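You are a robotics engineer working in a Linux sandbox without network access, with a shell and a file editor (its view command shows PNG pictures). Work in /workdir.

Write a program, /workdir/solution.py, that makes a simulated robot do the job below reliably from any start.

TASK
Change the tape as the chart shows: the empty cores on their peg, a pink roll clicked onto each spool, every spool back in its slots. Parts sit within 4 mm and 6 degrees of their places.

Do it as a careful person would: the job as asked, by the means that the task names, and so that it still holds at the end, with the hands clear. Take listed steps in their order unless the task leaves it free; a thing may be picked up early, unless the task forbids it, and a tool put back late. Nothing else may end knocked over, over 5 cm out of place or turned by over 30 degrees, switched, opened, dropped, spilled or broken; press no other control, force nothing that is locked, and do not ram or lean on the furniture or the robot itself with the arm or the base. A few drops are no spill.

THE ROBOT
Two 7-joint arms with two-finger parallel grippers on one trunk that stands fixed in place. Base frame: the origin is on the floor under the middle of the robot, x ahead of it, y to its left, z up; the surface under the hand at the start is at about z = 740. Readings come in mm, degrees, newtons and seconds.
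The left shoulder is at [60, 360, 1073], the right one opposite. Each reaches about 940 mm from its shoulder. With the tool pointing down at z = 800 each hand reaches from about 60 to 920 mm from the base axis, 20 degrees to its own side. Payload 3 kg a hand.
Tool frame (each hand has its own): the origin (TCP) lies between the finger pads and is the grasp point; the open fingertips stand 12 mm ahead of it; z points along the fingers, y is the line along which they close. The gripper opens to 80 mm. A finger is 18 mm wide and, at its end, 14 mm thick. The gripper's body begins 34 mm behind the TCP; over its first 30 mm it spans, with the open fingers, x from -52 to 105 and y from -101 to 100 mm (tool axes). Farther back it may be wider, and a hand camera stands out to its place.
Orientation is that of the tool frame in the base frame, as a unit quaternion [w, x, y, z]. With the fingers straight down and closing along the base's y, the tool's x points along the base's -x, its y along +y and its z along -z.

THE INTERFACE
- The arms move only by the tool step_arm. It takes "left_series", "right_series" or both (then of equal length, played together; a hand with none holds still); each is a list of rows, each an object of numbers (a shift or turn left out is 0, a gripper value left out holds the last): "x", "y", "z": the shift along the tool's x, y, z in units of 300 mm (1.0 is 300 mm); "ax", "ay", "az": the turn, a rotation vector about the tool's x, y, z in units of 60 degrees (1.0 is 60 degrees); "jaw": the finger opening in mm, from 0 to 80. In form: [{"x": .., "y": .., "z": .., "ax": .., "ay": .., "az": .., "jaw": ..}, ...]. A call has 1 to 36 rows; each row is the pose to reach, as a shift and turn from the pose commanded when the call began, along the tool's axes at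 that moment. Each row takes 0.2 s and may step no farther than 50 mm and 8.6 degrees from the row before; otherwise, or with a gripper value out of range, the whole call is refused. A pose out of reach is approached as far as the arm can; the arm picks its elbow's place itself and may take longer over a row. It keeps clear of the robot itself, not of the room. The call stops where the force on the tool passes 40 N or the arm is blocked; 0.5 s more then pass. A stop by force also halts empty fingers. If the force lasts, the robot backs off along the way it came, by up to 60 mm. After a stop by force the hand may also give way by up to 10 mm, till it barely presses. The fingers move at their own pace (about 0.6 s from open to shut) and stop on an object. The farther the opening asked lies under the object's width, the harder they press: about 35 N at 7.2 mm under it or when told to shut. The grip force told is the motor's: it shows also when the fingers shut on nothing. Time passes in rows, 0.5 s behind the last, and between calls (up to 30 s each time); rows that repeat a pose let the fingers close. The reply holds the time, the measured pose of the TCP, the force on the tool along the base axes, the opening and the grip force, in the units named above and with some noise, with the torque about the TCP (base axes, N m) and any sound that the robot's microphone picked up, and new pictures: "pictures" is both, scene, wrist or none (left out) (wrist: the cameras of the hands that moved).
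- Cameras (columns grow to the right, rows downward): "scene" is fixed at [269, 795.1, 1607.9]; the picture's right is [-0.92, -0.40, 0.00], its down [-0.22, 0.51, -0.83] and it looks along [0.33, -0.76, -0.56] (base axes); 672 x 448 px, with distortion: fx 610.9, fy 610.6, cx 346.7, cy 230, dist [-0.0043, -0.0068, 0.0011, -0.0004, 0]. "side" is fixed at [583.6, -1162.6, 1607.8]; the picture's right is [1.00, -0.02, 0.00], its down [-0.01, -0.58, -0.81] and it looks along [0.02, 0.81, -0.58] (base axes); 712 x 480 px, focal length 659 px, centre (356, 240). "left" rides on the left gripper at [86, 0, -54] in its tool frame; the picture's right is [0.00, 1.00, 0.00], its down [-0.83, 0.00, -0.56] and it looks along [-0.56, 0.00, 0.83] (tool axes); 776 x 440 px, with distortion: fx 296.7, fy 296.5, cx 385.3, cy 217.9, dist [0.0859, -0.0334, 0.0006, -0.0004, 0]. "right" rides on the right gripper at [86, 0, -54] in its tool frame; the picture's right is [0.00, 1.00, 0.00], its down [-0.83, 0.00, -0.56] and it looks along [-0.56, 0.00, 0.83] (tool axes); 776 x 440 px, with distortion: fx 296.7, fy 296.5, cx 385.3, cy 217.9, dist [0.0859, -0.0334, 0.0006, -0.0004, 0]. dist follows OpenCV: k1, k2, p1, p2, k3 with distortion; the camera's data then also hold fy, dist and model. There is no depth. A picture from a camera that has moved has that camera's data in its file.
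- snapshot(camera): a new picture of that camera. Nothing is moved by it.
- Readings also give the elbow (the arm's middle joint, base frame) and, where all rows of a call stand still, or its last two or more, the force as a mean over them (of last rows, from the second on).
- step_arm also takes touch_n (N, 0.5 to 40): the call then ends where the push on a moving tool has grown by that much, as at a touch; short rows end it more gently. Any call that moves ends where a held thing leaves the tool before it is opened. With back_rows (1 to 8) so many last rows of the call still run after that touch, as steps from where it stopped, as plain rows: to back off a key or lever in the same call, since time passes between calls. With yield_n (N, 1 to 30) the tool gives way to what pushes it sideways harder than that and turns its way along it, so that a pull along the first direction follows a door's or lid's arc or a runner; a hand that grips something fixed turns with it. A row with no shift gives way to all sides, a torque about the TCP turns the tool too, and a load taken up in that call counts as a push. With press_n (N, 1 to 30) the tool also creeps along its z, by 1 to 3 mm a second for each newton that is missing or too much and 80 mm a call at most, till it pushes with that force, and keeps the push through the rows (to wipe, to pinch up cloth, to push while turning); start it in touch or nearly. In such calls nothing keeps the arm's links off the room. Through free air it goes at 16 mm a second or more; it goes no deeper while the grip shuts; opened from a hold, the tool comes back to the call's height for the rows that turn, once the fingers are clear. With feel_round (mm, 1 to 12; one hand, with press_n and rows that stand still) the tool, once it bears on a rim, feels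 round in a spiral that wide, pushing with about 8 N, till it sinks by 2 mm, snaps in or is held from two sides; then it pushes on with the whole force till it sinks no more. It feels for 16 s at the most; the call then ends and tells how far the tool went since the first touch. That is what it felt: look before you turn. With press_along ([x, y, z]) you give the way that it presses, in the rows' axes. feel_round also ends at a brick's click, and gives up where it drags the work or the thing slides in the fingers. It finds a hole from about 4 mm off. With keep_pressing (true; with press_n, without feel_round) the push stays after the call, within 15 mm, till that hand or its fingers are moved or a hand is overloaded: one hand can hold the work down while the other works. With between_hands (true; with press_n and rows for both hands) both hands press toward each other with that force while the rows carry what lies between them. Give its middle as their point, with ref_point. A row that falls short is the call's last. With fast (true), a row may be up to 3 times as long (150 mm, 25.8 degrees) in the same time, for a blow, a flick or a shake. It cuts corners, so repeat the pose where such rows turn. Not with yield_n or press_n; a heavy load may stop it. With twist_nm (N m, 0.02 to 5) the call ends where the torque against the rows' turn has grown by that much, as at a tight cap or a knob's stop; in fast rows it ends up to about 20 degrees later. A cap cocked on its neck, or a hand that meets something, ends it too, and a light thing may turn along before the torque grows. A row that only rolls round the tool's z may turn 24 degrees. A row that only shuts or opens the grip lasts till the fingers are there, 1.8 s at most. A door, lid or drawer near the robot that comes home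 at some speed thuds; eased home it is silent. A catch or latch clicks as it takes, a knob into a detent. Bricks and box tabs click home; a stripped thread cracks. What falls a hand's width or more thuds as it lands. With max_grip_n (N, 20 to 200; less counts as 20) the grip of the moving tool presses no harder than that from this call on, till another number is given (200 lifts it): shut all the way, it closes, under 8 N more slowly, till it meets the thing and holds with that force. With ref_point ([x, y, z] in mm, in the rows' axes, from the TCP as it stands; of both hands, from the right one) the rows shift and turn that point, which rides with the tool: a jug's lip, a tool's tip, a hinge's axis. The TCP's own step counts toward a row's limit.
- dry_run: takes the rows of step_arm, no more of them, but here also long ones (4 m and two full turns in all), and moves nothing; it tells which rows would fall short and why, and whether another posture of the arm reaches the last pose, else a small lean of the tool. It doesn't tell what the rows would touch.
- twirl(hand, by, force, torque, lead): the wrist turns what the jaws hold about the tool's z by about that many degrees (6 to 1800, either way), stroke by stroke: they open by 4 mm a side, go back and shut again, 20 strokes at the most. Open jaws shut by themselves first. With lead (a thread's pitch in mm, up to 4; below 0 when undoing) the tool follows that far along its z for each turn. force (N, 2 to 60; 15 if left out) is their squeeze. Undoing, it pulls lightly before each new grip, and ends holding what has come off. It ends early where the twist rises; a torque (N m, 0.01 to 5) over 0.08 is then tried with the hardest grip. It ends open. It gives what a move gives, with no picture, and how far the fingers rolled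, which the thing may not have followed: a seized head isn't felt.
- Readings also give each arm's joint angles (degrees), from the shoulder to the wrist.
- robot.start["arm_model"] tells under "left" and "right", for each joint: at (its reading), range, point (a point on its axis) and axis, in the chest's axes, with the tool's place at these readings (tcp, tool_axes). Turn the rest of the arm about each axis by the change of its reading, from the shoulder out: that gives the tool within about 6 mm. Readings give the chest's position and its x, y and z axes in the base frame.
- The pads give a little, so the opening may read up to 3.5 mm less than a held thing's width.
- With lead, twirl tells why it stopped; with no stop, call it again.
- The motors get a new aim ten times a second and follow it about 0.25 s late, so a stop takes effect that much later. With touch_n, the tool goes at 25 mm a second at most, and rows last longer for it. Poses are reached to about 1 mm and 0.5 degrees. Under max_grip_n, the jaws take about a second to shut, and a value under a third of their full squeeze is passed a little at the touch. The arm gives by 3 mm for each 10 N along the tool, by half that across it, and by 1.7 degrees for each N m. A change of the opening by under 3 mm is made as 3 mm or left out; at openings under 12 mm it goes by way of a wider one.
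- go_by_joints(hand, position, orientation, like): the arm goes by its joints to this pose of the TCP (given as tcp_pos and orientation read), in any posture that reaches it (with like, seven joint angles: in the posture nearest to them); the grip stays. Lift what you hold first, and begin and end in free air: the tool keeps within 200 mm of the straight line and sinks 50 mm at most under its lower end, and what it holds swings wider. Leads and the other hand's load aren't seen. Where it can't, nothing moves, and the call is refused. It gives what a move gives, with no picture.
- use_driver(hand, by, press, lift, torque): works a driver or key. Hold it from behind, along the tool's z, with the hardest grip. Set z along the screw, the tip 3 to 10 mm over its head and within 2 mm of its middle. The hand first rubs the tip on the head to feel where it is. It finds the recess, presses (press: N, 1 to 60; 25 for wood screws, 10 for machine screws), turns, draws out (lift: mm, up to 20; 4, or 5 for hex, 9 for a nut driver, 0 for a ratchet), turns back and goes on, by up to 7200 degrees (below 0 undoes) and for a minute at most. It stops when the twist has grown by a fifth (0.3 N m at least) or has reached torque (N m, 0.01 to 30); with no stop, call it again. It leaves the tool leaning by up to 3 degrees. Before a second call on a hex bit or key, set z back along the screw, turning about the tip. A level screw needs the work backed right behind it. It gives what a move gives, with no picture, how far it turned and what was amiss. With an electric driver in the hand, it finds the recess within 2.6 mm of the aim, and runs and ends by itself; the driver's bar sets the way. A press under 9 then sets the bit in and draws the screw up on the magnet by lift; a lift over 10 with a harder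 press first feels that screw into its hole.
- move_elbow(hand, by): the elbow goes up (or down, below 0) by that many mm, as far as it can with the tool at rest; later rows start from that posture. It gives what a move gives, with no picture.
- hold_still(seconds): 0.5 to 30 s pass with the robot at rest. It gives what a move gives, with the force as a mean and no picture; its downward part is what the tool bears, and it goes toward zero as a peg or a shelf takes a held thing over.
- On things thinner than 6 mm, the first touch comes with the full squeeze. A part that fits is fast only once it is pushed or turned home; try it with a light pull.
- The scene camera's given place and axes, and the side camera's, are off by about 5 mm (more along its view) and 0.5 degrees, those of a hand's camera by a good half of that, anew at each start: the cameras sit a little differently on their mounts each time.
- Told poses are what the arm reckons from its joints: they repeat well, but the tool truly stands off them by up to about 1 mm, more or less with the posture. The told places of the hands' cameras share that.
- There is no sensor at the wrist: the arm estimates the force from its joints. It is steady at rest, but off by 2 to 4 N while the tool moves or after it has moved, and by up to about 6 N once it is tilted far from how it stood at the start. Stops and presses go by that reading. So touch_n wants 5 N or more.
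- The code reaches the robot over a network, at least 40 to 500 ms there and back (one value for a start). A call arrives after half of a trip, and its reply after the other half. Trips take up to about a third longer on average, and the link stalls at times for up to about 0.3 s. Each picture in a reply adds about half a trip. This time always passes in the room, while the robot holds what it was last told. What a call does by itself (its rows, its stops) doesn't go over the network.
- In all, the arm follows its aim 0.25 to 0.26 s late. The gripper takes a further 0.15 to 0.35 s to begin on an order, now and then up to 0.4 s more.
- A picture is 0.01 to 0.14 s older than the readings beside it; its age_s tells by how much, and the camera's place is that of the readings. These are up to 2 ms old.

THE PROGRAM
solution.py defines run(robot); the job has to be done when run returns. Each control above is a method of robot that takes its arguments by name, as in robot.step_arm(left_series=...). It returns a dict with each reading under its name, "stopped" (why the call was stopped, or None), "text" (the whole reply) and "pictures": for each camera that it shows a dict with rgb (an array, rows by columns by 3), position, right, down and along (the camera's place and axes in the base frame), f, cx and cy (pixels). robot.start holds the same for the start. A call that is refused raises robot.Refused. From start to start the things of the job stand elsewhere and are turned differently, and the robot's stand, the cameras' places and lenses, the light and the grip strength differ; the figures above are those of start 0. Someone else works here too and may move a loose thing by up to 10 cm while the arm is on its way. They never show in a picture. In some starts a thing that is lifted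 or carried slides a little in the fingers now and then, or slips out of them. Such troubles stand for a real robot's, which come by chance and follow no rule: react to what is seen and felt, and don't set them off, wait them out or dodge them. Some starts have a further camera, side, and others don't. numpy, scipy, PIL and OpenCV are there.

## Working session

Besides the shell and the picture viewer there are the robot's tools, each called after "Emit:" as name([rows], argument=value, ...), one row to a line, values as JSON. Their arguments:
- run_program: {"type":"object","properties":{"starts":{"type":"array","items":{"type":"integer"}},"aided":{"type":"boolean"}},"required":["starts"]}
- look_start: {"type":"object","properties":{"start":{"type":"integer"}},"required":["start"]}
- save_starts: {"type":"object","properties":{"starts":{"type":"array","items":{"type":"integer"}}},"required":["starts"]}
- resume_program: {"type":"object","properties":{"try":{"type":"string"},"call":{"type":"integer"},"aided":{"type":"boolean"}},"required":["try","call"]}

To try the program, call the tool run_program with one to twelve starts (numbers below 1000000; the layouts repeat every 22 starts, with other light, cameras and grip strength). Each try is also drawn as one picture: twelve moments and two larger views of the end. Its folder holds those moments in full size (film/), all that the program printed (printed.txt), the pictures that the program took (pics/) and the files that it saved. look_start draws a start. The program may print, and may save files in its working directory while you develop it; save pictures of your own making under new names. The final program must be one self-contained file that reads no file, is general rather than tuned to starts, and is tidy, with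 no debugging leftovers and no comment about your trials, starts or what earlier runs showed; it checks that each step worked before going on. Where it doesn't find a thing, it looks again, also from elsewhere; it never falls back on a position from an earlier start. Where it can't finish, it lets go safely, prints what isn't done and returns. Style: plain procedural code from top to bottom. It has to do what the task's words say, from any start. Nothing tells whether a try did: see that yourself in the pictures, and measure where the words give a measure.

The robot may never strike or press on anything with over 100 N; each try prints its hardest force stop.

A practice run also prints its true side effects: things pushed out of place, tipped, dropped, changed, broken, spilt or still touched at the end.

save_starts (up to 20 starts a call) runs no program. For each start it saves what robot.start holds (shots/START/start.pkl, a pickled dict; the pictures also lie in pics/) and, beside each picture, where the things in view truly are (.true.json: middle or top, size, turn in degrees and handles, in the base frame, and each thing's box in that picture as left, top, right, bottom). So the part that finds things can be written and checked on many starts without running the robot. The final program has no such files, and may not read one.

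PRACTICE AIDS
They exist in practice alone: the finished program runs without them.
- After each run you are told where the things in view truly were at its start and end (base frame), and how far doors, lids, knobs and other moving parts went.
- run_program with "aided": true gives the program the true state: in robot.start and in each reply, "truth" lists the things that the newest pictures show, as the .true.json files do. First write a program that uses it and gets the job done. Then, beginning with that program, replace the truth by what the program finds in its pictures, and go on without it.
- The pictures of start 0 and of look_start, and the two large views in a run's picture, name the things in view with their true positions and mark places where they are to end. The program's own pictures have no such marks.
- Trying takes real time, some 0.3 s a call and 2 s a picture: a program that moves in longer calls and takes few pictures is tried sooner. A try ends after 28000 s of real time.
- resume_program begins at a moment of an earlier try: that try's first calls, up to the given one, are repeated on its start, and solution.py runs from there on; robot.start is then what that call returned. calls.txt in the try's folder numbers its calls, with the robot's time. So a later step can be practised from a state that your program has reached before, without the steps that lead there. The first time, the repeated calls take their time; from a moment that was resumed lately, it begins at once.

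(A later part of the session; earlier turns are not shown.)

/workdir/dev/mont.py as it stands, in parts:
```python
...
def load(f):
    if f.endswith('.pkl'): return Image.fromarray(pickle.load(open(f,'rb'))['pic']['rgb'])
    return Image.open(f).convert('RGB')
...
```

View /tmp/m.png

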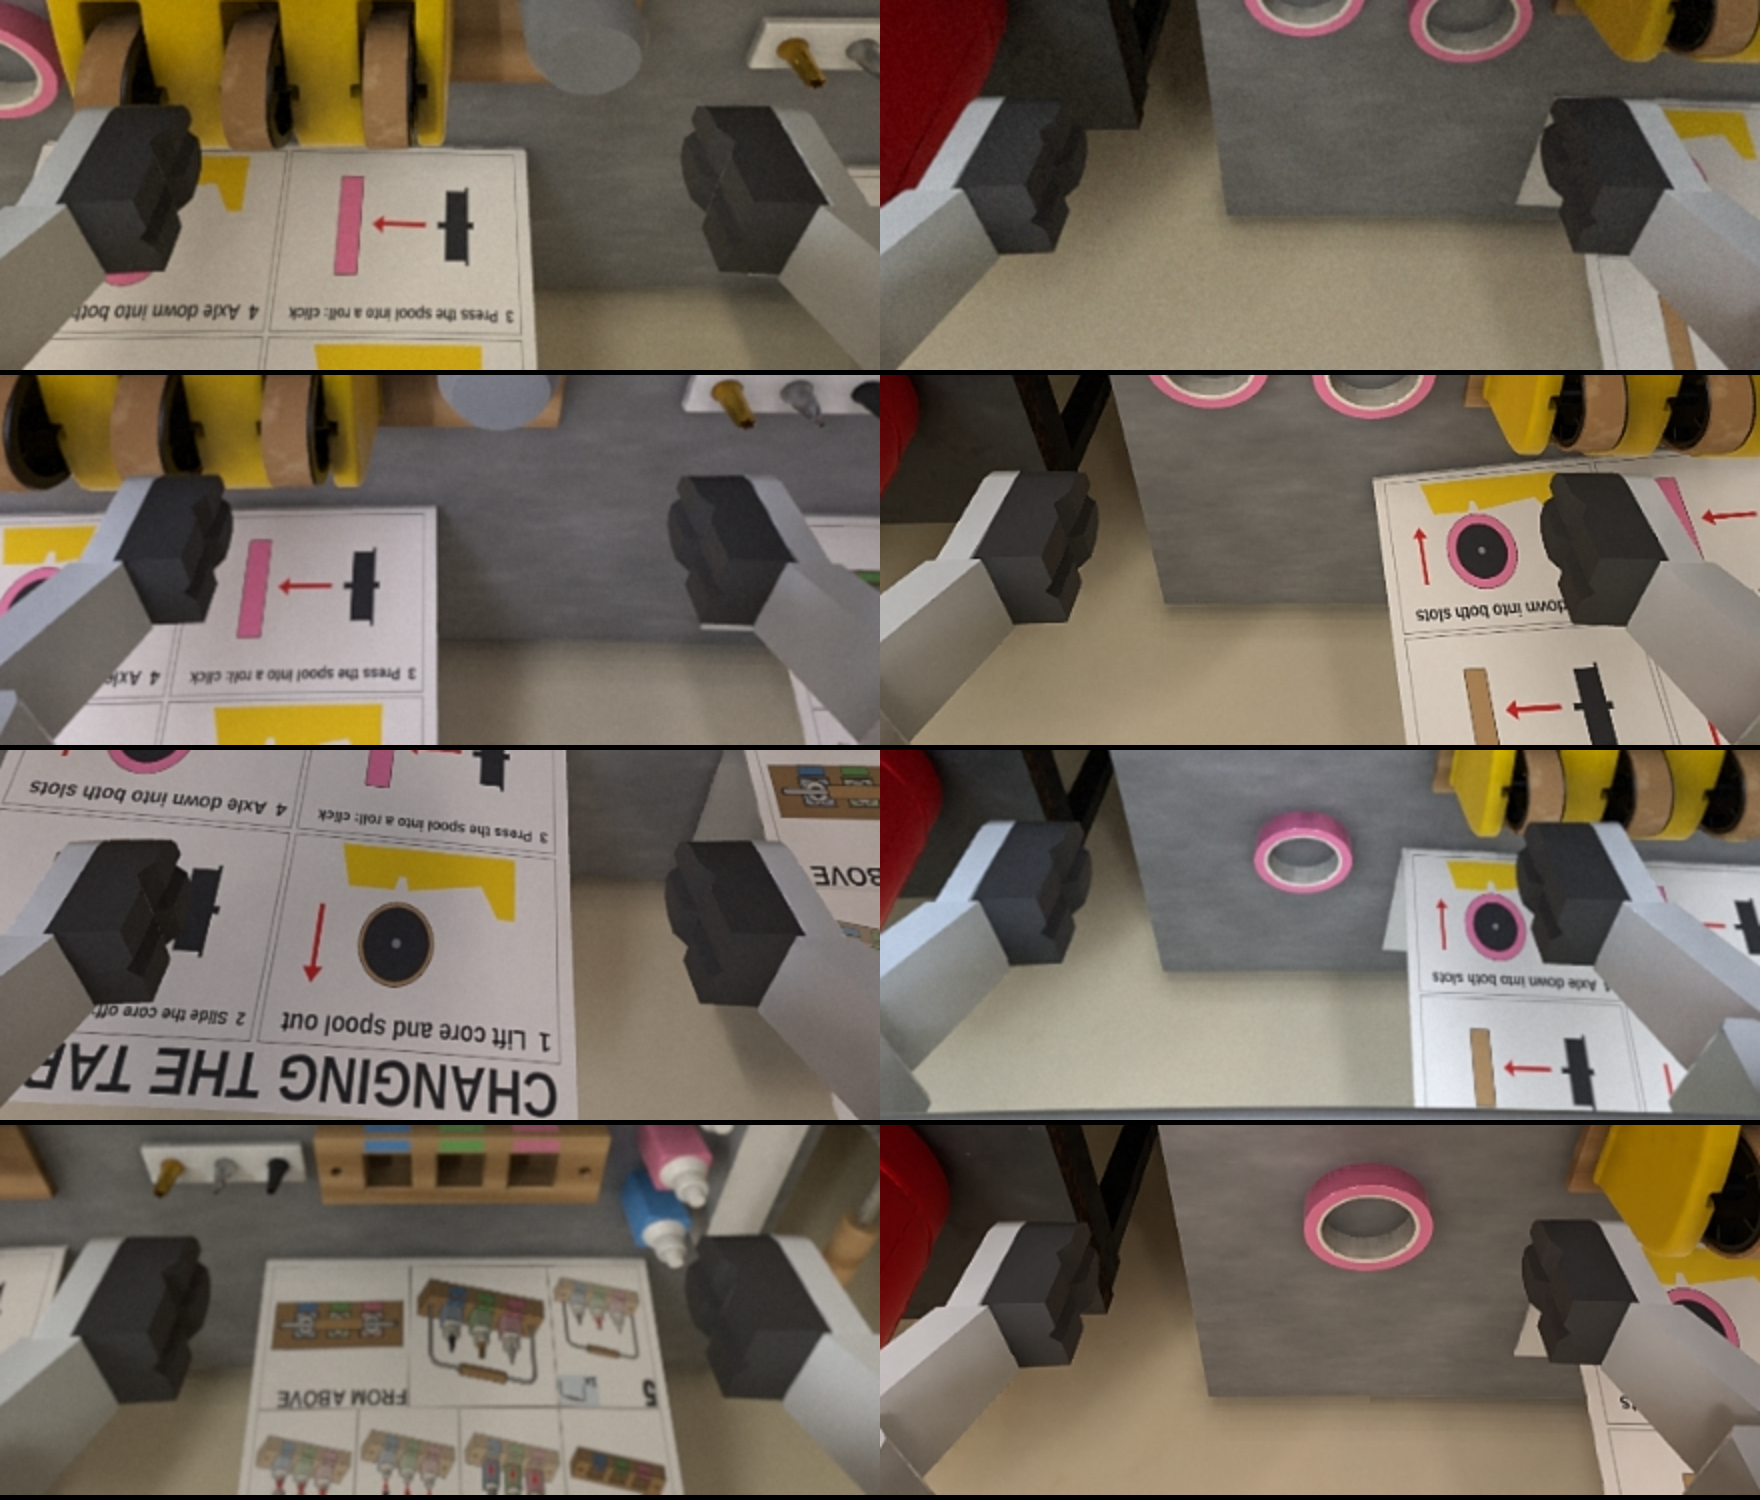

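```bash
cd /workdir/dev && cat > base2.py <<'EOF'
import numpy as np, cv2, pickle, json
from scipy.spatial.transform import Rotation as Rot
np.set_printoptions(precision=1, suppress=True, linewidth=160)
S = {}; CMD={}
X,Y,Z=np.eye(3)
DOWN = np.array([[-1.,0,0],[0,1,0],[0,0,-1]])
def V(*a): return np.array(a, float)
def unit(v): return np.asarray(v,float)/np.linalg.norm(v)
def turn(axis, deg): return Rot.from_rotvec(unit(axis)*np.radians(deg)).as_matrix()
def frame(z, y):
    z=unit(z); y=unit(np.asarray(y,float)-z*np.dot(y,z)); return np.column_stack([np.cross(y,z),y,z])
def note(r):
    for k,v in r.items():
        if k!='pictures': S[k]=v
    return r
def pose(h):
    w,x,y,z=S[h+'_orientation']
    return np.array(S[h+'_tcp_pos'],float), Rot.from_quat([x,y,z,w]).as_matrix()
def extra(r):
    return [l[:150] for l in r['text'].split('\n') if l and not l.startswith(('t:','left_','right_','chest','left joints','right joints'))]
def go(step=35,deg=7.5,jaws={},show=True,hold=0,**kw):
    T={h:kw.pop(h) for h in ('left','right') if h in kw}
    T={h:(np.asarray(t[0],float),t[1]) for h,t in T.items()}
    D={h:(CMD[h][1].T@(T[h][0]-CMD[h][0]),np.degrees(Rot.from_matrix(CMD[h][1].T@T[h][1]).as_rotvec())) for h in T}
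    n=max(max(1,int(np.ceil(np.linalg.norm(d)/step)),int(np.ceil(np.linalg.norm(a)/deg))) for d,a in D.values())
    n=min(n,36-hold)
    ser={}
    for h,(d,a) in D.items():
        ser[h+'_series']=[dict(zip(('x','y','z','ax','ay','az'),map(float,list(d*min(i/n,1)/300)+list(a*min(i/n,1)/60)))) for i in range(1,n+1+hold)]
        if h in jaws:
            for row in ser[h+'_series']: row['jaw']=float(jaws[h])
    r=note(S['robot'].step_arm(**ser,**kw))
    for h in T:
        p,R=pose(h)
        if r['stopped'] or 'out of reach' in r['text']: CMD[h]=(p,R)
        elif np.linalg.norm(S[h+'_wrist_force'])<6:
            CMD[h]=(T[h][0]+0.3*(p-T[h][0]),T[h][1]@Rot.from_rotvec(0.3*Rot.from_matrix(T[h][1].T@R).as_rotvec()).as_matrix())
        else: CMD[h]=T[h]
        if show: print('%.0f'%S['t'],h[0],T[h][0],'e',p-T[h][0],'%.1f'%np.degrees(Rot.from_matrix(R.T@T[h][1]).magnitude()),'F',S[h+'_wrist_force'],'w',S[h+'_gripper_width'],'q',[round(v) for v in S[h+'_joint angles']],extra(r) or '')
    return r
def move(h,p,R=None,jaw=None,**kw):
    return go(**{h:(p,CMD[h][1] if R is None else R)},jaws={} if jaw is None else {h:jaw},**kw)
def grip(h,w,**kw):
    r=note(S['robot'].step_arm(**{h+'_series':[{'jaw':float(w)}]},**kw))
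    print('grip',h,w,'->',S[h+'_gripper_width'],S[h+'_gripper_force'],'F',S[h+'_wrist_force'],extra(r) or '')
    return r
def snap(c,name=None):
    r=note(S['robot'].snapshot(camera=c))
    p=r['pictures'][c]
    if name:
        pickle.dump(dict(pic=p,S={k:v for k,v in S.items() if k!='robot'}),open(name+'.pkl','wb'))
    return p
def truth(c='side',name=None):
    snap(c,name)
    out=[t for t in S.get('truth',[]) if any(k in t['name'] for k in ('spool','core','roll'))]
    seen=S.setdefault('seen',set()); L=['%s %s t%d'%(t['name'].split()[-1],[int(v) for v in t['centre']],t['tilt']) for t in out]
    print('   T:',' | '.join(l+' y%d'%t['yaw'] for l,t in zip(L,out) if l not in seen)); seen.update(L)
    return out
def near(c,kind,p,name=None):
    L=[V(*t['centre']) for t in truth(c,name) if kind in t['name']]
    q=min(L,key=lambda q:np.linalg.norm(q-p)) if L else V(0,0,0)
    if np.linalg.norm(q-p)>1.9: print('   !!!! OFF',kind,'by',q-p)
    if np.linalg.norm(q-p)>30 and kind!='roll': raise RuntimeError('lost')
    return q
def begin(robot):
    S['robot']=robot; note(robot.start)
    for h in ('left','right'): CMD[h]=pose(h)
EOF
cat > a1.py <<'EOF'
def run(robot):
    begin(robot)
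    try: job(robot)
    except RuntimeError as e:
        print('ABORT',e); truth('side'); truth('scene')
def job(robot):
    T=S['truth']
    spools=sorted([V(*t['centre']) for t in T if 'spool' in t['name']],key=lambda p:p[1])
    mid=spools[1]; peg=mid+V(-38,196,21)
    LD=turn(Z,180)@DOWN; LH=frame(-Y,X); RH=frame(Y,Z); RP=frame(X,Z)
    meet=mid+V(-58,-20,165)
    go(left=(peg+V(0,200,250),turn(Z,90)@DOWN),right=(V(600,-300,1050),DOWN))
    rolls=[V(*t['centre']) for t in truth('right') if 'roll' in t['name']]
    for k,c in enumerate(spools):
        print('=== spool',k)
        go(right=(c+V(0,0,130),DOWN),jaws={'right':50}); truth('right',f's{k}_00')
        move('right',c+V(0,0,38)); truth('right',f's{k}_01')
        grip('right',0)
        move('right',c+V(0,0,38+90),step=15); near('right','spool',c+V(0,0,90),f's{k}_02')
        h=peg+V(0,0,50)
        move('right',V(peg[0]-38,peg[1]-90,1000),turn(X,45)@turn(Z,-30)@DOWN)
        move('right',h+V(-38,0,110),RP)
        move('right',h+V(-38,0,0),RP); hh=near('right','spool',h,f's{k}_03')
        move('left',h+V(0,0,140),LD,jaw=24)
        move('left',h+V(0,0,70),LD); hh=near('left','spool',h,f's{k}_04')
        move('left',hh+V(0,0,30),LD)
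        move('left',hh+V(0,0,14.5),LD,step=5)
        grip('left',0); near('left','spool',hh,f's{k}_05')
        r0=CMD['right'][0]
        grip('right',32); truth('right')
        move('right',r0+V(-10,0,0),step=5); truth('right',f's{k}_06')
        d=V(peg[0]-hh[0],peg[1]-hh[1],peg[2]+25-hh[2])
        go(left=(CMD['left'][0]+d,LD),right=(r0+V(-10,0,0)+d,RP),step=8); truth('right',f's{k}_07')
        move('right',CMD['right'][0]+V(0,0,-12),jaw=56,step=3); truth('right',f's{k}_08')
        move('left',CMD['left'][0]+V(0,0,70),step=15)
        move('right',CMD['right'][0],jaw=80); truth('right',f's{k}_09')
        move('right',CMD['right'][0]+V(-30,0,0),step=10); truth('right',f's{k}_10')
        go(right=(V(540,100,1020),RP),left=(peg+V(0,60,170),turn(Z,135)@DOWN))
        go(right=(V(600,-300,1000),turn(Z,45)@DOWN),jaws={'right':40})
        move('left',meet+V(0,14.5,0),LH); sp=near('left','spool',meet,f's{k}_11')
        rolls=[V(*t['centre']) for t in truth('right',f's{k}_12') if 'roll' in t['name'] and t['centre'][2]<770]
        r=max(rolls,key=lambda p:p[1])
        G=turn(Z,100)@DOWN
        move('right',r+45*G[:,1]+V(0,0,110),G); r=near('right','roll',r,f's{k}_13')
        move('right',r+45*G[:,1]+V(0,0,40),G)
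        move('right',r+45*G[:,1]+V(0,0,15),G,step=10)
        grip('right',0)
        move('right',r+45*G[:,1]+V(0,0,135),G,step=20); near('right','roll',r+V(0,0,120),f's{k}_14')
        move('right',sp+V(0,-190,45),turn(X,45)@turn(Z,45)@DOWN)
        move('right',sp+V(0,-75,45),RH); q=near('right','roll',sp+V(0,-60,0),f's{k}_15')
        if np.linalg.norm(q-sp-V(0,-60,0))>30: raise RuntimeError('roll lost')
        off=CMD['right'][0]-q
        sp=near('left','spool',sp,f's{k}_16')
        move('right',sp+off+V(0,-30,0),RH)
        move('right',sp+off+V(0,-9,0),RH,step=4); truth('right',f's{k}_17')
        grip('right',24)
        move('right',sp+off+V(0,-40,0),RH,step=10)
        move('right',sp+V(0,-60,0),RH,jaw=78); truth('right',f's{k}_18')
        move('right',sp+V(0,-34,0),RH,step=10)
        for y in (-14,-9,-6,-3):
            res=move('right',sp+V(0,y,0),RH,step=3)
            if 'snap' in res['text'] or res['stopped']: break
        move('right',sp+V(0,-70,0),RH,step=10); sp=near('right','spool',sp,f's{k}_19')
        move('right',sp+V(0,-90,110),turn(X,45)@DOWN,jaw=50)
        move('right',sp+V(0,0,110),DOWN); sp=near('right','spool',sp,f's{k}_20')
        move('right',sp+V(0,1,40),DOWN,step=15)
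        grip('right',0); grip('left',24)
        move('left',CMD['left'][0]+V(0,50,0),step=10); q=near('left','spool',sp,f's{k}_21'); off=CMD['right'][0]-q
        go(left=(peg+V(0,160,200),turn(Z,90)@DOWN))
        move('right',c+off+V(0,0,100),DOWN); q=near('right','spool',c+V(0,0,100),f's{k}_22'); off=CMD['right'][0]-q
        move('right',c+off+V(0,0,25),DOWN,step=15); truth('right',f's{k}_23')
        move('right',c+off+V(0,0,-6),DOWN,step=3,touch_n=6); truth('right',f's{k}_24')
        grip('right',50)
        move('right',c+V(0,0,150),DOWN,step=20); near('right','spool',c,f's{k}_25')
EOF
cat base2.py a1.py > ../solution.py
```

```text
(no output)
```

Emit:
run_program(starts=[0], aided=true)

```text
start 0: the program ran to its end; ended at 20 s after 15 calls; force stops 0; side effects: td hub2 is still touched; td old2 is still touched; picture: runs/009_start0/film.png
truly, at the start (base frame, mm): tape spool middle [708.0, 78.0, 825.0], turned 155.0 degrees; empty core middle [708.0, 78.0, 824.0], turned 108.0 degrees; tape spool middle [708.0, 0.0, 825.0], turned 155.0 degrees; empty core middle [708.0, 0.0, 824.0], turned 108.0 degrees; tape spool middle [708.0, -78.0, 825.0], turned 156.0 degrees; empty core middle [708.0, -78.0, 824.0], turned 108.0 degrees; pink tape roll middle [607.0, -237.0, 752.0], turned -7.0 degrees; pink tape roll middle [764.0, -230.0, 752.0], turned 43.0 degrees; pink tape roll middle [589.0, -372.0, 752.0], turned 175.0 degrees; wide tape dispenser middle [676.0, 61.0, 797.0], turned -90.0 degrees; coupler ring middle [656.0, 360.0, 748.0], turned -90.0 degrees; bucket lid middle [753.0, -706.0, 1038.0], turned 0.0 degrees; coupler ring middle [656.0, 420.0, 748.0], turned -90.0 degrees
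truly, at the end (base frame, mm): tape spool middle [708.0, 78.0, 825.0], turned -150.0 degrees; empty core middle [708.0, 78.0, 824.0], turned 120.0 degrees; tape spool middle [708.0, 0.0, 825.0], turned -150.0 degrees; empty core middle [708.0, 0.0, 824.0], turned 120.0 degrees; tape spool middle [670.0, 192.0, 996.0], turned 7.0 degrees; empty core middle [671.0, 192.0, 996.0], turned 7.0 degrees; pink tape roll middle [607.0, -237.0, 752.0], turned -7.0 degrees; pink tape roll middle [764.0, -230.0, 752.0], turned 43.0 degrees; pink tape roll middle [589.0, -372.0, 752.0], turned 175.0 degrees; wide tape dispenser middle [676.0, 61.0, 797.0], turned -90.0 degrees; coupler ring middle [656.0, 360.0, 748.0], turned -90.0 degrees; gold icing tip middle [756.0, 375.0, 767.0], turned -90.0 degrees; silver icing tip middle [756.0, 425.0, 767.0], turned -90.0 degrees; coupler ring middle [656.0, 420.0, 748.0], turned -90.0 degrees; black icing tip middle [756.0, 475.0, 767.0], turned -90.0 degrees; coupler ring middle [656.0, 480.0, 748.0], turned -90.0 degrees
3 l [ 670.  396. 1096.] e [0.  0.  0.3] 0.1 F [1.0, 0.0, 1.3] w 80.0 q [7, 10, -11, 102, 2, 68, 85] 
3 r [ 600. -300. 1050.] e [-0.3  0.2  0. ] 0.1 F [-0.4, -0.9, 0.4] w 80.0 q [4, 0, 2, 121, 0, 58, 6] 
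   T: spool [708, 78, 825] t90 y155 | core [708, 78, 824] t90 y108 | spool [708, 0, 825] t90 y155 | core [708, 0, 824] t90 y108 | spool [708, -78, 825] t90 y156 | core [708, -78, 824] t90 y108 | roll [607, -237, 752] t0 y-7 | roll [764, -230, 752] t0 y43 | roll [589, -372, 752] t0 y175
=== spool 0
6 r [708. -78. 955.] e [ 0.  -0.9  0.5] 0.2 F [-1.1, -0.9, -0.2] w 50.1 q [17, 35, 8, 86, -5, 60, 26] 
   T: 
7 r [708. -78. 863.] e [0.  0.6 0.7] 0.0 F [-1.3, 1.3, -1.0] w 50.1 q [18, 42, 7, 88, -6, 50, 27] 
   T: 
grip right 0 -> 25.5 35.2 F [-1.0, 0.9, -0.2] 
12 r [708. -78. 953.] e [ 0.2 -0.3 -0.6] 0.0 F [0.2, 0.2, -1.7] w 25.5 q [18, 35, 7, 86, -5, 59, 26] 
   T: spool [708, -80, 915] t90 y100 | core [708, -80, 914] t90 y107
   !!!! OFF spool by [ 0. -2.  0.]
14 r [ 632.  106. 1000.] e [ 0.4 -0.3  0.5] 0.3 F [0.1, -1.3, -0.4] w 25.5 q [10, 32, 28, 98, 42, 35, 31] 
18 r [ 632.  196. 1006.] e [-0.8 -8.9 -0.3] 8.7 F [-0.9, -1.5, -2.2] w 25.5 q [84, 84, -63, 51, 140, -33, 22] ['right hand out of reach, approached as far as the arm can: row 13 (row 13: joint 6 at its end (1 is at the shoulder); short by 9.0 mm and 9.0 degrees)']
19 r [632. 196. 896.] e [ -0.2  -7.9 104.8] 8.8 F [-0.5, -1.2, -2.0] w 25.5 q [85, 88, -71, 48, 155, -32, 15] ['right hand out of reach, approached as far as the arm can: row 1 (row 1: joint 6 at its end (1 is at the shoulder); short by 23.0 mm and 2.0 degrees)']
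   T: spool [670, 192, 996] t175 y7 | core [671, 192, 996] t175 y7
   !!!! OFF spool by [  0.  -4. 100.]
ABORT lost
   T: 
   T:
```

```bash
cd /workdir/dev && cat > kin.py <<'EOF'
import pickle, numpy as np
from scipy.spatial.transform import Rotation as Rot
from scipy.optimize import least_squares
from base2 import V,unit,turn,frame,DOWN,X,Y,Z
M=pickle.load(open('/workdir/shots/0/start.pkl','rb'))['arm_model']
def fk(h,q,full=False):
    m=M[h]; R=np.eye(3); t=np.zeros(3); pts=[];ax=[]
    for a,p,q0,qi in zip(m['axis'],m['point'],m['at'],q):
        a=unit(a);p=np.array(p); pts.append(R@p+t+V(0,0,1073)); ax.append(R@a)
        Ri=Rot.from_rotvec(a*np.radians(qi-q0)).as_matrix()
        t=R@(p-Ri@p)+t; R=R@Ri
    P=R@np.array(m['tcp'])+t+V(0,0,1073); O=R@np.array(m['tool_axes']).T
    return (P,O,np.array(pts),np.array(ax)) if full else (P,O)
def ik(h,p,R,q0,w=0.02):
    rg=np.array(M[h]['range']); mid=rg.mean(1); half=(rg[:,1]-rg[:,0])/2
    def f(q):
        P,O=fk(h,q); return np.r_[P-p,np.degrees(Rot.from_matrix(O@R.T).as_rotvec())*3,w*50*((q-mid)/half)**3]
    s=least_squares(f,np.clip(q0,rg[:,0]+1,rg[:,1]-1),bounds=(rg[:,0],rg[:,1]))
    q=s.x; return q,np.linalg.norm(s.fun[:6]),np.min(np.minimum(q-rg[:,0],rg[:,1]-q))
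if __name__=='__main__':
    for py in (196,146):
      for psi in (0,10,20,30,45,60):
        for pitch in (0,15):
            d=turn(Z,psi)@turn(Y,pitch)@X; up=turn(Z,psi)@turn(Y,pitch)@Z
            R=frame(d,up); p=V(670,py,875)-38*d
            for q0 in ([10,32,28,98,42,35,31],[60,60,-40,90,120,0,20],[20,60,40,110,0,0,45]):
                q,e,m=ik('right',p,R,np.array(q0,float))
                print(py,psi,pitch,q.round(),'err %.1f margin %.0f'%(e,m),fk('right',q,True)[2][3].round())
EOF
python3 kin.py | awk 'NR%3==1 || NR%3==0'
```

```text
196 0 0 [ 83.  99. -64.  46. 135. -33.  41.] err 36.0 margin 0 [172. -65. 988.]
196 0 0 [ 83.  99. -64.  46. 135. -33.  41.] err 36.0 margin 0 [172. -65. 988.]
196 0 15 [ 80.  93. -66.  39. 164. -33.  11.] err 25.6 margin 0 [ 191.  -65. 1022.]
196 0 15 [ 80.  93. -66.  39. 164. -33.  11.] err 25.6 margin 0 [ 191.  -65. 1022.]
196 10 0 [ 83.  99. -60.  51. 116. -33.  57.] err 11.0 margin 0 [169. -66. 983.]
196 10 0 [ 83.  99. -60.  51. 116. -33.  57.] err 11.0 margin 0 [169. -66. 983.]
196 10 15 [ 77.  85. -41.  49. 119. -33.  33.] err 0.0 margin 0 [ 187.  -61. 1039.]
196 10 15 [ 77.  85. -41.  49. 119. -33.  33.] err 0.0 margin 0 [ 187.  -61. 1039.]
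196 20 0 [ 87.  97. -58.  73.  74. -33. 102.] err 0.0 margin 0 [145. -55. 991.]
196 20 0 [ 87.  97. -58.  73.  74. -33. 102.] err 0.0 margin 0 [145. -55. 991.]
196 20 15 [ 80.  73. -37.  85.  54. -32.  93.] err 0.0 margin 1 [ 168.  -53. 1103.]
196 20 15 [ 80.  73. -37.  85.  54. -32.  93.] err 0.0 margin 1 [ 168.  -53. 1103.]
196 30 0 [ 88.  99. -63.  79.  60. -33. 119.] err 20.0 margin 0 [142. -56. 986.]
196 30 0 [ 88.  99. -63.  79.  60. -33. 119.] err 20.0 margin 0 [142. -56. 986.]
196 30 15 [ 80.  72. -44.  93.  25. -33. 119.] err 11.7 margin 0 [ 171.  -56. 1117.]
196 30 15 [ 80.  72. -44.  93.  25. -33. 119.] err 11.7 margin 0 [ 171.  -56. 1117.]
196 45 0 [  -5.   70.   55.   94.  158.   45. -127.] err 0.0 margin 6 [ 378. -320. 1137.]
196 45 0 [ -6.  99.  70.  89. -32. -33.  30.] err 39.5 margin 0 [ 374. -314.  996.]
196 45 15 [ 60.  48. -22.  90. 164.  31. -61.] err 13.7 margin 0 [ 228. -128. 1229.]
196 45 15 [  1.  77.  59.  94.   0. -33.  30.] err 30.5 margin 0 [ 376. -284. 1101.]
196 60 0 [  -1.   65.   48.   90.  135.   38. -100.] err 0.0 margin 29 [ 371. -306. 1158.]
196 60 0 [ -5.  99.  64.  83. -56. -33.  54.] err 2.3 margin 0 [ 372. -315.  988.]
196 60 15 [ 16.  51.  30.  87. 141.  25. -83.] err 0.0 margin 23 [ 329. -242. 1216.]
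196 60 15 [ -4.  81.  57.  95. -23. -30.  42.] err 0.0 margin 3 [ 383. -311. 1081.]
146 0 0 [ 87.  99. -64.  57. 133. -33.  47.] err 18.3 margin 0 [151. -58. 988.]
146 0 0 [ 87.  99. -64.  57. 133. -33.  47.] err 18.3 margin 0 [151. -58. 988.]
146 0 15 [ 83.  92. -66.  49. 164. -33.  12.] err 5.0 margin 0 [ 173.  -57. 1028.]
146 0 15 [ 83.  92. -66.  49. 164. -33.  12.] err 5.0 margin 0 [ 173.  -57. 1028.]
146 10 0 [ 89.  97. -58.  71.  99. -33.  80.] err 0.0 margin 0 [136. -53. 990.]
146 10 0 [ 89.  97. -58.  71.  99. -33.  80.] err 0.0 margin 0 [136. -53. 990.]
146 10 15 [ 91.  82. -52.  86.  84. -22.  84.] err 0.0 margin 11 [ 119.  -39. 1068.]
146 10 15 [ 91.  82. -52.  86.  84. -22.  84.] err 0.0 margin 11 [ 119.  -39. 1068.]
146 20 0 [ 93.  99. -62.  88.  65. -33. 119.] err 7.6 margin 0 [118. -50. 987.]
146 20 0 [ 93.  99. -62.  88.  65. -33. 119.] err 7.6 margin 0 [118. -50. 987.]
146 20 15 [ 86.  73. -48. 100.  36. -33. 119.] err 2.9 margin 0 [ 144.  -47. 1112.]
146 20 15 [ 86.  73. -48. 100.  36. -33. 119.] err 2.9 margin 0 [ 144.  -47. 1112.]
146 30 0 [ -18.   85.   67.  105.  164.   59. -152.] err 0.0 margin 0 [ 385. -388. 1070.]
146 30 0 [ 92.  99. -62.  87.  63. -33. 119.] err 37.0 margin 0 [123. -52. 986.]
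146 30 15 [104.  99. -79.  93. 164.  20.  20.] err 11.8 margin 0 [  62.  -40. 1008.]
146 30 15 [ 81.  67. -45. 102.  23. -33. 119.] err 27.3 margin 0 [ 166.  -59. 1143.]
146 45 0 [ -12.   67.   55.  102.  155.   46. -124.] err 0.0 margin 9 [ 376. -357. 1155.]
146 45 0 [-16.  99.  69.  99. -33. -33.  27.] err 39.5 margin 0 [ 377. -368.  995.]
146 45 15 [ 36.  40.   3.  99. 164.  34. -80.] err 8.2 margin 0 [ 274. -201. 1261.]
146 45 15 [-14.  89.  72. 104.  -0. -33.  10.] err 32.3 margin 0 [ 386. -361. 1054.]
146 60 0 [ -9.  62.  49.  98. 132.  40. -99.] err 0.0 margin 32 [ 370. -344. 1174.]
146 60 0 [-15.  99.  64.  92. -58. -33.  52.] err 1.3 margin 0 [ 375. -366.  987.]
146 60 15 [  6.  48.  35.  96. 137.  28. -84.] err 0.0 margin 27 [ 334. -283. 1232.]
146 60 15 [-13.  81.  60. 103. -25. -30.  39.] err 0.0 margin 3 [ 386. -362. 1083.]
```

```bash
cd /workdir/dev && cat > c1.py <<'EOF'
def run(robot):
    begin(robot)
    go(left=(V(450,450,1150),DOWN),right=(V(560,-300,1050),DOWN))
    n=0
    for h,y0,sg in (('right',-80,1),('left',110,-1)):
        for p,yaw,ax,ay in [((640,0,1000),0,0,0),((700,0,940),0,0,10),((650,-40,980),60,0,0),((680,0,1000),110,0,0),((640,-30,1000),0,25,0),((650,30,980),-50,0,0),((640,-30,1000),0,-20,0),((620,0,1020),0,0,-15),((640,40,1050),20,0,20),((660,-60,950),30,15,0)]:
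            R=turn(X,ax*sg)@turn(Y,-ay)@turn(Z,yaw)@DOWN
            move(h,V(p[0],y0+sg*p[1],p[2]),R,hold=1); snap(h,f'cal_{h}_{n:02d}'); n+=1
        move(h,V(530,0,950),DOWN)
        for w in (80,60,40,20):
            grip(h,w); snap(h,f'fin_{h}_{w}')
        grip(h,80)
        move(h,V(500,-sg*400,1100),DOWN)
    for i,(p,R) in enumerate([(V(670,196,940),turn(Z,90)@DOWN),(V(670,290,900),turn(X,-50)@turn(Z,90)@DOWN),(V(670,270,905),turn(X,-25)@turn(Z,90)@DOWN),(V(640,196,930),DOWN),(V(690,170,920),turn(Z,150)@DOWN)]):
        move('left',p+V(0,0,60),R); move('left',p,R,hold=1); snap('left',f'peg_{i}')
EOF
cat base2.py c1.py > ../solution.py
```

```text
(no output)
```

Emit:
run_program(starts=[0,3], aided=true)

```text
start 0: the program ran to its end; ended at 109 s after 78 calls; force stops 0; side effects: none; picture: runs/010_start0/film.png
truly, at the start (base frame, mm): tape spool middle [708.0, 78.0, 825.0], turned 155.0 degrees; empty core middle [708.0, 78.0, 824.0], turned 108.0 degrees; tape spool middle [708.0, 0.0, 825.0], turned 155.0 degrees; empty core middle [708.0, 0.0, 824.0], turned 108.0 degrees; tape spool middle [708.0, -78.0, 825.0], turned 156.0 degrees; empty core middle [708.0, -78.0, 824.0], turned 108.0 degrees; pink tape roll middle [607.0, -237.0, 752.0], turned -7.0 degrees; pink tape roll middle [764.0, -230.0, 752.0], turned 43.0 degrees; pink tape roll middle [589.0, -372.0, 752.0], turned 175.0 degrees; wide tape dispenser middle [676.0, 61.0, 797.0], turned -90.0 degrees; coupler ring middle [656.0, 360.0, 748.0], turned -90.0 degrees; bucket lid middle [753.0, -706.0, 1038.0], turned 0.0 degrees; coupler ring middle [656.0, 420.0, 748.0], turned -90.0 degrees
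truly, at the end (base frame, mm): tape spool middle [708.0, 78.0, 825.0], turned 155.0 degrees; empty core middle [708.0, 78.0, 824.0], turned 108.0 degrees; tape spool middle [708.0, 0.0, 825.0], turned 155.0 degrees; empty core middle [708.0, 0.0, 824.0], turned 108.0 degrees; tape spool middle [708.0, -78.0, 825.0], turned 156.0 degrees; empty core middle [708.0, -78.0, 824.0], turned 108.0 degrees; pink tape roll middle [607.0, -237.0, 752.0], turned -7.0 degrees; pink tape roll middle [764.0, -230.0, 752.0], turned 43.0 degrees; pink tape roll middle [589.0, -372.0, 752.0], turned 175.0 degrees; wide tape dispenser middle [676.0, 61.0, 797.0], turned -90.0 degrees; coupler ring middle [656.0, 360.0, 748.0], turned -90.0 degrees; gold icing tip middle [756.0, 375.0, 767.0], turned -90.0 degrees; silver icing tip middle [756.0, 425.0, 767.0], turned -90.0 degrees; coupler ring middle [656.0, 420.0, 748.0], turned -90.0 degrees; nozzle stand middle [756.0, 425.0, 751.0], turned -90.0 degrees; black icing tip middle [756.0, 475.0, 767.0], turned -90.0 degrees
0.0 q [56, 31, -41, 95, 22, 63, 119] 
58 l [ 640.  140. 1000.] e [-0.4  0.8 -0.7] 0.1 F [-0.7, -0.2, 1.7] w 80.0 q [34, 15, -20, 113, 38, 52, -8] 
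61 l [650.  80. 980.] e [ 0.2  0.2 -0.3] 0.3 F [0.0, -0.3, -0.9] w 80.0 q [42, 24, -19, 100, 10, 57, -31] 
64 l [ 640.  140. 1000.] e [-0.4  0.2 -0.1] 0.1 F [-0.3, -0.9, 1.8] w 80.0 q [56, 25, -34, 100, -5, 67, 25] 
66 l [ 620.  110. 1020.] e [0.  0.2 0.6] 0.4 F [0.8, 1.2, 1.6] w 80.0 q [46, 24, -28, 94, 16, 79, 14] 
69 l [ 640.   70. 1050.] e [ 0.7 -0.4 -0.1] 0.3 F [-0.9, -0.8, 0.0] w 80.0 q [60, 13, -34, 114, -4, 38, 51] 
71 l [660. 170. 950.] e [-0.6 -0.4  0.2] 0.2 F [0.4, -0.2, 0.7] w 80.0 q [40, 23, -28, 110, 33, 51, 23] 
74 l [530.   0. 950.] e [ 0.3  0.2 -0.6] 0.3 F [-0.3, -0.1, -0.1] w 80.0 q [59, 17, -22, 117, 8, 48, 32] 
grip left 80 -> 80.0 0.0 F [-0.7, -0.3, 0.2] 
grip left 60 -> 60.1 0.2 F [-0.8, -0.2, 0.4] 
grip left 40 -> 40.0 0.1 F [-0.7, -0.3, 0.3] 
grip left 20 -> 20.0 0.1 F [-0.7, -0.4, 0.4] 
grip left 80 -> 79.7 0.0 F [-0.8, -0.3, 0.1] 
85 l [ 500.  400. 1100.] e [-0.7  0.5  0.3] 0.1 F [-0.7, -0.6, 0.7] w 79.7 q [41, -27, -41, 135, -19, 67, 10] 
88 l [ 670.  196. 1000.] e [-0.4 -0.1 -0.7] 0.3 F [0.7, -0.2, 1.7] w 79.7 q [46, 22, -35, 104, 14, 59, 96] 
90 l [670. 196. 940.] e [ 0.4  0.1 -0.4] 0.4 F [0.6, -0.9, 1.2] w 79.7 q [45, 27, -32, 107, 18, 52, 94] 
93 l [670. 290. 960.] e [-0.1 -0.3 -0.1] 0.0 F [-0.5, -1.0, -0.1] w 79.7 q [12, 25, -21, 108, 62, 74, 50] 
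94 l [670. 290. 900.] e [-0.3 -0.4 -0.1] 0.1 F [-1.7, -0.1, -0.1] w 79.7 q [13, 32, -21, 107, 66, 72, 44] 
96 l [670. 270. 965.] e [ 0.5 -0.4  0.7] 0.3 F [-0.7, -1.3, 0.2] w 79.7 q [28, 21, -28, 110, 42, 58, 67] 
98 l [670. 270. 905.] e [-0.3  0.3 -0.6] 0.2 F [-1.1, -0.2, 1.3] w 79.7 q [26, 26, -25, 111, 47, 53, 62] 
102 l [640. 196. 990.] e [ 0.2  0.4 -0.3] 0.4 F [-0.4, -0.7, 0.7] w 79.7 q [34, 15, -19, 113, 6, 53, 11] 
103 l [640. 196. 930.] e [ 0.   0.1 -0.5] 0.5 F [-0.7, 0.1, -0.3] w 79.7 q [36, 20, -21, 115, 10, 46, 9] 
108 l [690. 170. 980.] e [-3.1  1.  -2.6] 9.9 F [0.0, -0.3, 0.5] w 79.7 q [74, 89, -103, 94, 88, 103, 119] ['left hand out of reach, approached as far as the arm can: row 20 (row 20: joint 7 at its end (1 is at the shoulder); short by 5.0 mm and 10.0 degrees)']
109 l [690. 170. 920.] e [-3.7 -0.1 55.3] 9.9 F [0.2, -0.7, 0.2] w 79.7 q [74, 89, -103, 95, 88, 103, 119] ['left hand out of reach, approached as far as the arm can: row 1 (row 1: joint 7 at its end (1 is at the shoulder); short by 27.0 mm and 5.0 degrees)']

start 3: the program ran to its end; ended at 98 s after 78 calls; force stops 0; side effects: none; picture: runs/010_start3/film.png
truly, at the start (base frame, mm): tape spool middle [708.0, 78.0, 825.0], turned 155.0 degrees; empty core middle [708.0, 78.0, 824.0], turned 108.0 degrees; tape spool middle [708.0, 0.0, 825.0], turned 155.0 degrees; empty core middle [708.0, 0.0, 824.0], turned 108.0 degrees; tape spool middle [708.0, -78.0, 825.0], turned 156.0 degrees; empty core middle [708.0, -78.0, 824.0], turned 108.0 degrees; pink tape roll middle [616.0, -208.0, 752.0], turned -92.0 degrees; pink tape roll middle [746.0, -216.0, 752.0], turned -90.0 degrees; pink tape roll middle [733.0, -356.0, 752.0], turned 50.0 degrees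; wide tape dispenser middle [676.0, 61.0, 797.0], turned -90.0 degrees; coupler ring middle [656.0, 360.0, 748.0], turned -90.0 degrees; coupler ring middle [656.0, 420.0, 748.0], turned -90.0 degrees; gold icing tip middle [756.0, 375.0, 767.0], turned -90.0 degrees
truly, at the end (base frame, mm): tape spool middle [708.0, 78.0, 825.0], turned 155.0 degrees; empty core middle [708.0, 78.0, 824.0], turned 108.0 degrees; tape spool middle [708.0, 0.0, 825.0], turned 155.0 degrees; empty core middle [708.0, 0.0, 824.0], turned 108.0 degrees; tape spool middle [708.0, -78.0, 825.0], turned 156.0 degrees; empty core middle [708.0, -78.0, 824.0], turned 108.0 degrees; pink tape roll middle [616.0, -208.0, 752.0], turned -92.0 degrees; pink tape roll middle [746.0, -216.0, 752.0], turned -90.0 degrees; pink tape roll middle [733.0, -356.0, 752.0], turned 50.0 degrees; wide tape dispenser middle [676.0, 61.0, 797.0], turned -90.0 degrees; coupler ring middle [656.0, 360.0, 748.0], turned -90.0 degrees; gold icing tip middle [756.0, 375.0, 767.0], turned -90.0 degrees; silver icing tip middle [756.0, 425.0, 767.0], turned -90.0 degrees; coupler ring middle [656.0, 420.0, 748.0], turned -90.0 degrees; tape chart middle [961.0, 16.0, 873.0], turned -80.0 degrees; nozzle stand middle [756.0, 425.0, 751.0], turned -90.0 degrees
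 [-0.9, 0.5, -0.4] w 80.1 q [56, 31, -41, 94, 22, 63, 118] 
54 l [ 640.  140. 1000.] e [-0.6 -0.1  0. ] 0.2 F [-1.8, 0.0, -1.1] w 80.1 q [34, 15, -20, 113, 38, 52, -8] 
56 l [650.  80. 980.] e [0. 0. 0.] 0.3 F [-0.1, 1.0, -1.0] w 80.1 q [42, 24, -19, 100, 9, 57, -30] 
59 l [ 640.  140. 1000.] e [0.  0.  0.8] 0.2 F [-0.5, 1.1, 1.1] w 80.1 q [55, 25, -34, 100, -5, 67, 25] 
61 l [ 620.  110. 1020.] e [-0.1  0.3 -0.1] 0.1 F [0.1, 0.4, -1.3] w 80.1 q [46, 25, -28, 93, 16, 80, 14] 
63 l [ 640.   70. 1050.] e [ 0.  -0.4 -0.5] 0.1 F [0.4, -1.0, -0.5] w 80.1 q [61, 13, -34, 114, -4, 38, 51] 
65 l [660. 170. 950.] e [0.3 0.6 0. ] 0.2 F [-1.0, 0.2, -1.1] w 80.1 q [41, 23, -28, 110, 33, 50, 23] 
67 l [530.   0. 950.] e [ 0.2 -0.3  0.3] 0.3 F [0.4, 0.1, -1.2] w 80.1 q [59, 17, -22, 116, 8, 48, 32] 
grip left 80 -> 80.1 0.1 F [0.2, 0.0, -1.1] 
grip left 60 -> 59.9 0.0 F [0.2, 0.0, -1.0] 
grip left 40 -> 40.0 0.2 F [0.2, 0.1, -0.9] 
grip left 20 -> 19.9 0.1 F [0.2, 0.0, -1.0] 
grip left 80 -> 79.8 0.1 F [0.1, 0.0, -1.1] 
77 l [ 500.  400. 1100.] e [-0.6  0.2 -0.2] 0.2 F [0.1, 0.2, -0.5] w 79.8 q [40, -27, -41, 135, -18, 67, 10] 
80 l [ 670.  196. 1000.] e [ 0.5  0.7 -0.5] 0.3 F [-0.7, 0.2, -1.2] w 79.8 q [47, 22, -35, 104, 15, 58, 96] 
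81 l [670. 196. 940.] e [0.  0.2 0.4] 0.2 F [-0.4, 0.6, 0.3] w 79.8 q [45, 26, -33, 107, 18, 52, 94] 
84 l [670. 290. 960.] e [ 0.5 -0.6 -0.5] 0.2 F [-0.7, -0.5, -2.2] w 79.8 q [13, 25, -21, 108, 62, 74, 50] 
85 l [670. 290. 900.] e [ 0.2  0.2 -0.1] 0.2 F [-1.6, -1.0, -2.1] w 79.8 q [13, 32, -21, 107, 66, 72, 44] 
86 l [670. 270. 965.] e [ 0.8  0.5 -0.5] 0.1 F [-0.9, 0.6, -1.3] w 79.8 q [28, 21, -28, 110, 42, 58, 67] 
88 l [670. 270. 905.] e [-0.3 -0.1  0.2] 0.2 F [-1.3, -0.1, -1.5] w 79.8 q [26, 26, -25, 111, 47, 53, 62] 
91 l [640. 196. 990.] e [ 0.1 -0.2 -0.3] 0.3 F [-1.0, 0.0, -1.2] w 79.8 q [34, 15, -20, 112, 6, 54, 12] 
92 l [640. 196. 930.] e [-0.1 -0.2  0.1] 0.2 F [-1.9, 0.2, 0.2] w 79.8 q [36, 20, -21, 115, 10, 46, 9] 
97 l [690. 170. 980.] e [-3.4  1.3 -3.9] 9.8 F [0.3, -0.7, 0.2] w 79.8 q [74, 89, -103, 95, 88, 103, 119] ['left hand out of reach, approached as far as the arm can: row 20 (row 20: joint 7 at its end (1 is at the shoulder); short by 5.0 mm and 10.0 degrees)']
98 l [690. 170. 920.] e [-3.4  0.  54.5] 9.8 F [-0.6, -0.1, 0.0] w 79.8 q [74, 89, -103, 95, 88, 102, 119] ['left hand out of reach, approached as far as the arm can: row 1 (row 1: joint 7 at its end (1 is at the shoulder); short by 26.0 mm and 5.0 degrees)']
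```

```bash
cd /workdir/dev && cat > ba.py <<'EOF'
import sys,glob,pickle,numpy as np,cv2
from scipy.spatial.transform import Rotation as Rot
from scipy.optimize import least_squares
np.set_printoptions(precision=2,suppress=True,linewidth=160)
def K(p): return np.array([[p['f'],0,p['cx']],[0,p.get('fy',p['f']),p['cy']],[0,0,1.]]), np.array(p.get('dist',np.zeros(5)),float)
def calib(run,h):
    D=[pickle.load(open(f,'rb')) for f in sorted(glob.glob(f'{run}/cal_{h}_*.pkl'))]
    sift=cv2.SIFT_create(contrastThreshold=0.02,enable_precise_upscale=True); F=[]
    for d in D:
        p=d['pic']; g=cv2.cvtColor(p['rgb'],cv2.COLOR_RGB2GRAY); m=np.full(g.shape,255,np.uint8); m[300:,:280]=0; m[300:,490:]=0
        kp,de=sift.detectAndCompute(g,m); k,di=K(p)
        n=cv2.undistortPointsIter(np.array([q.pt for q in kp]).reshape(-1,1,2),k,di,None,None,(3,30,1e-8)).reshape(-1,2)
        F.append((np.c_[n,np.ones(len(n))],de,p['position'],np.column_stack([p['right'],p['down'],p['along']])))
    Ms=[]
    for i in range(len(F)):
        for j in range(i):
            m=[a for a,b in cv2.BFMatcher().knnMatch(F[i][1],F[j][1],k=2) if a.distance<0.75*b.distance]
            if len(m)>5: Ms.append((i,j,F[i][0][[a.queryIdx for a in m]],F[j][0][[a.trainIdx for a in m]]))
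    def res(x):
        dR=Rot.from_rotvec(np.radians(x[3:6])).as_matrix(); out=[]
        for i,j,a,b in Ms:
            ci=F[i][2]+F[i][3]@x[:3]; cj=F[j][2]+F[j][3]@x[:3]
            ra=a@(F[i][3]@dR).T; rb=b@(F[j][3]@dR).T; t=ci-cj
            na=np.cross(t,rb); nb=np.cross(t,ra); e=(na*ra).sum(1)
            na=na@F[i][3]; nb=nb@F[j][3]
            out.append(297*e/np.sqrt((na[:,:2]**2).sum(1)+(nb[:,:2]**2).sum(1)))
        return np.concatenate(out)
    x=np.zeros(6)
    for s in (5,2,0.5): 
        r=least_squares(res,x,loss='cauchy',f_scale=s); x=r.x
    e=res(x); cov=np.linalg.inv(r.jac.T@r.jac)*0.25
    print(run,h,x,'n',len(e),'med',np.median(abs(e)).round(2),'sd',np.sqrt(np.diag(cov)))
    return x
if __name__=='__main__':
    out={}
    for run in ('010_start0','010_start3'):
        for h in ('left','right'): out[run,h]=calib('/workdir/runs/'+run,h)
    pickle.dump(out,open('ba.pkl','wb'))
EOF
python3 ba.py; cd ../runs/010_start0; python3 /workdir/dev/mont.py fin_right_80.pkl fin_right_40.pkl peg_0.pkl peg_1.pkl peg_2.pkl peg_3.pkl -g 0.8
```

```text
/workdir/runs/010_start0 left [-0.17  1.51  5.16  0.1  -0.22  0.06] n 3985 med 1.69 sd [0.09 0.12 0.11 0.02 0.02 0.02]
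/workdir/runs/010_start0 right [ 2.08 -0.49 -0.37  0.13  0.14 -0.04] n 3967 med 6.91 sd [0.16 0.2  0.15 0.02 0.02 0.02]
/workdir/runs/010_start3 left [-0.23 -1.76  3.55 -0.23 -0.07  0.2 ] n 3804 med 0.55 sd [0.08 0.11 0.1  0.02 0.01 0.01]
/workdir/runs/010_start3 right [-0.81  0.53 -3.65 -0.03 -0.03 -0.27] n 2613 med 5.48 sd [0.23 0.24 0.17 0.03 0.03 0.02]
```

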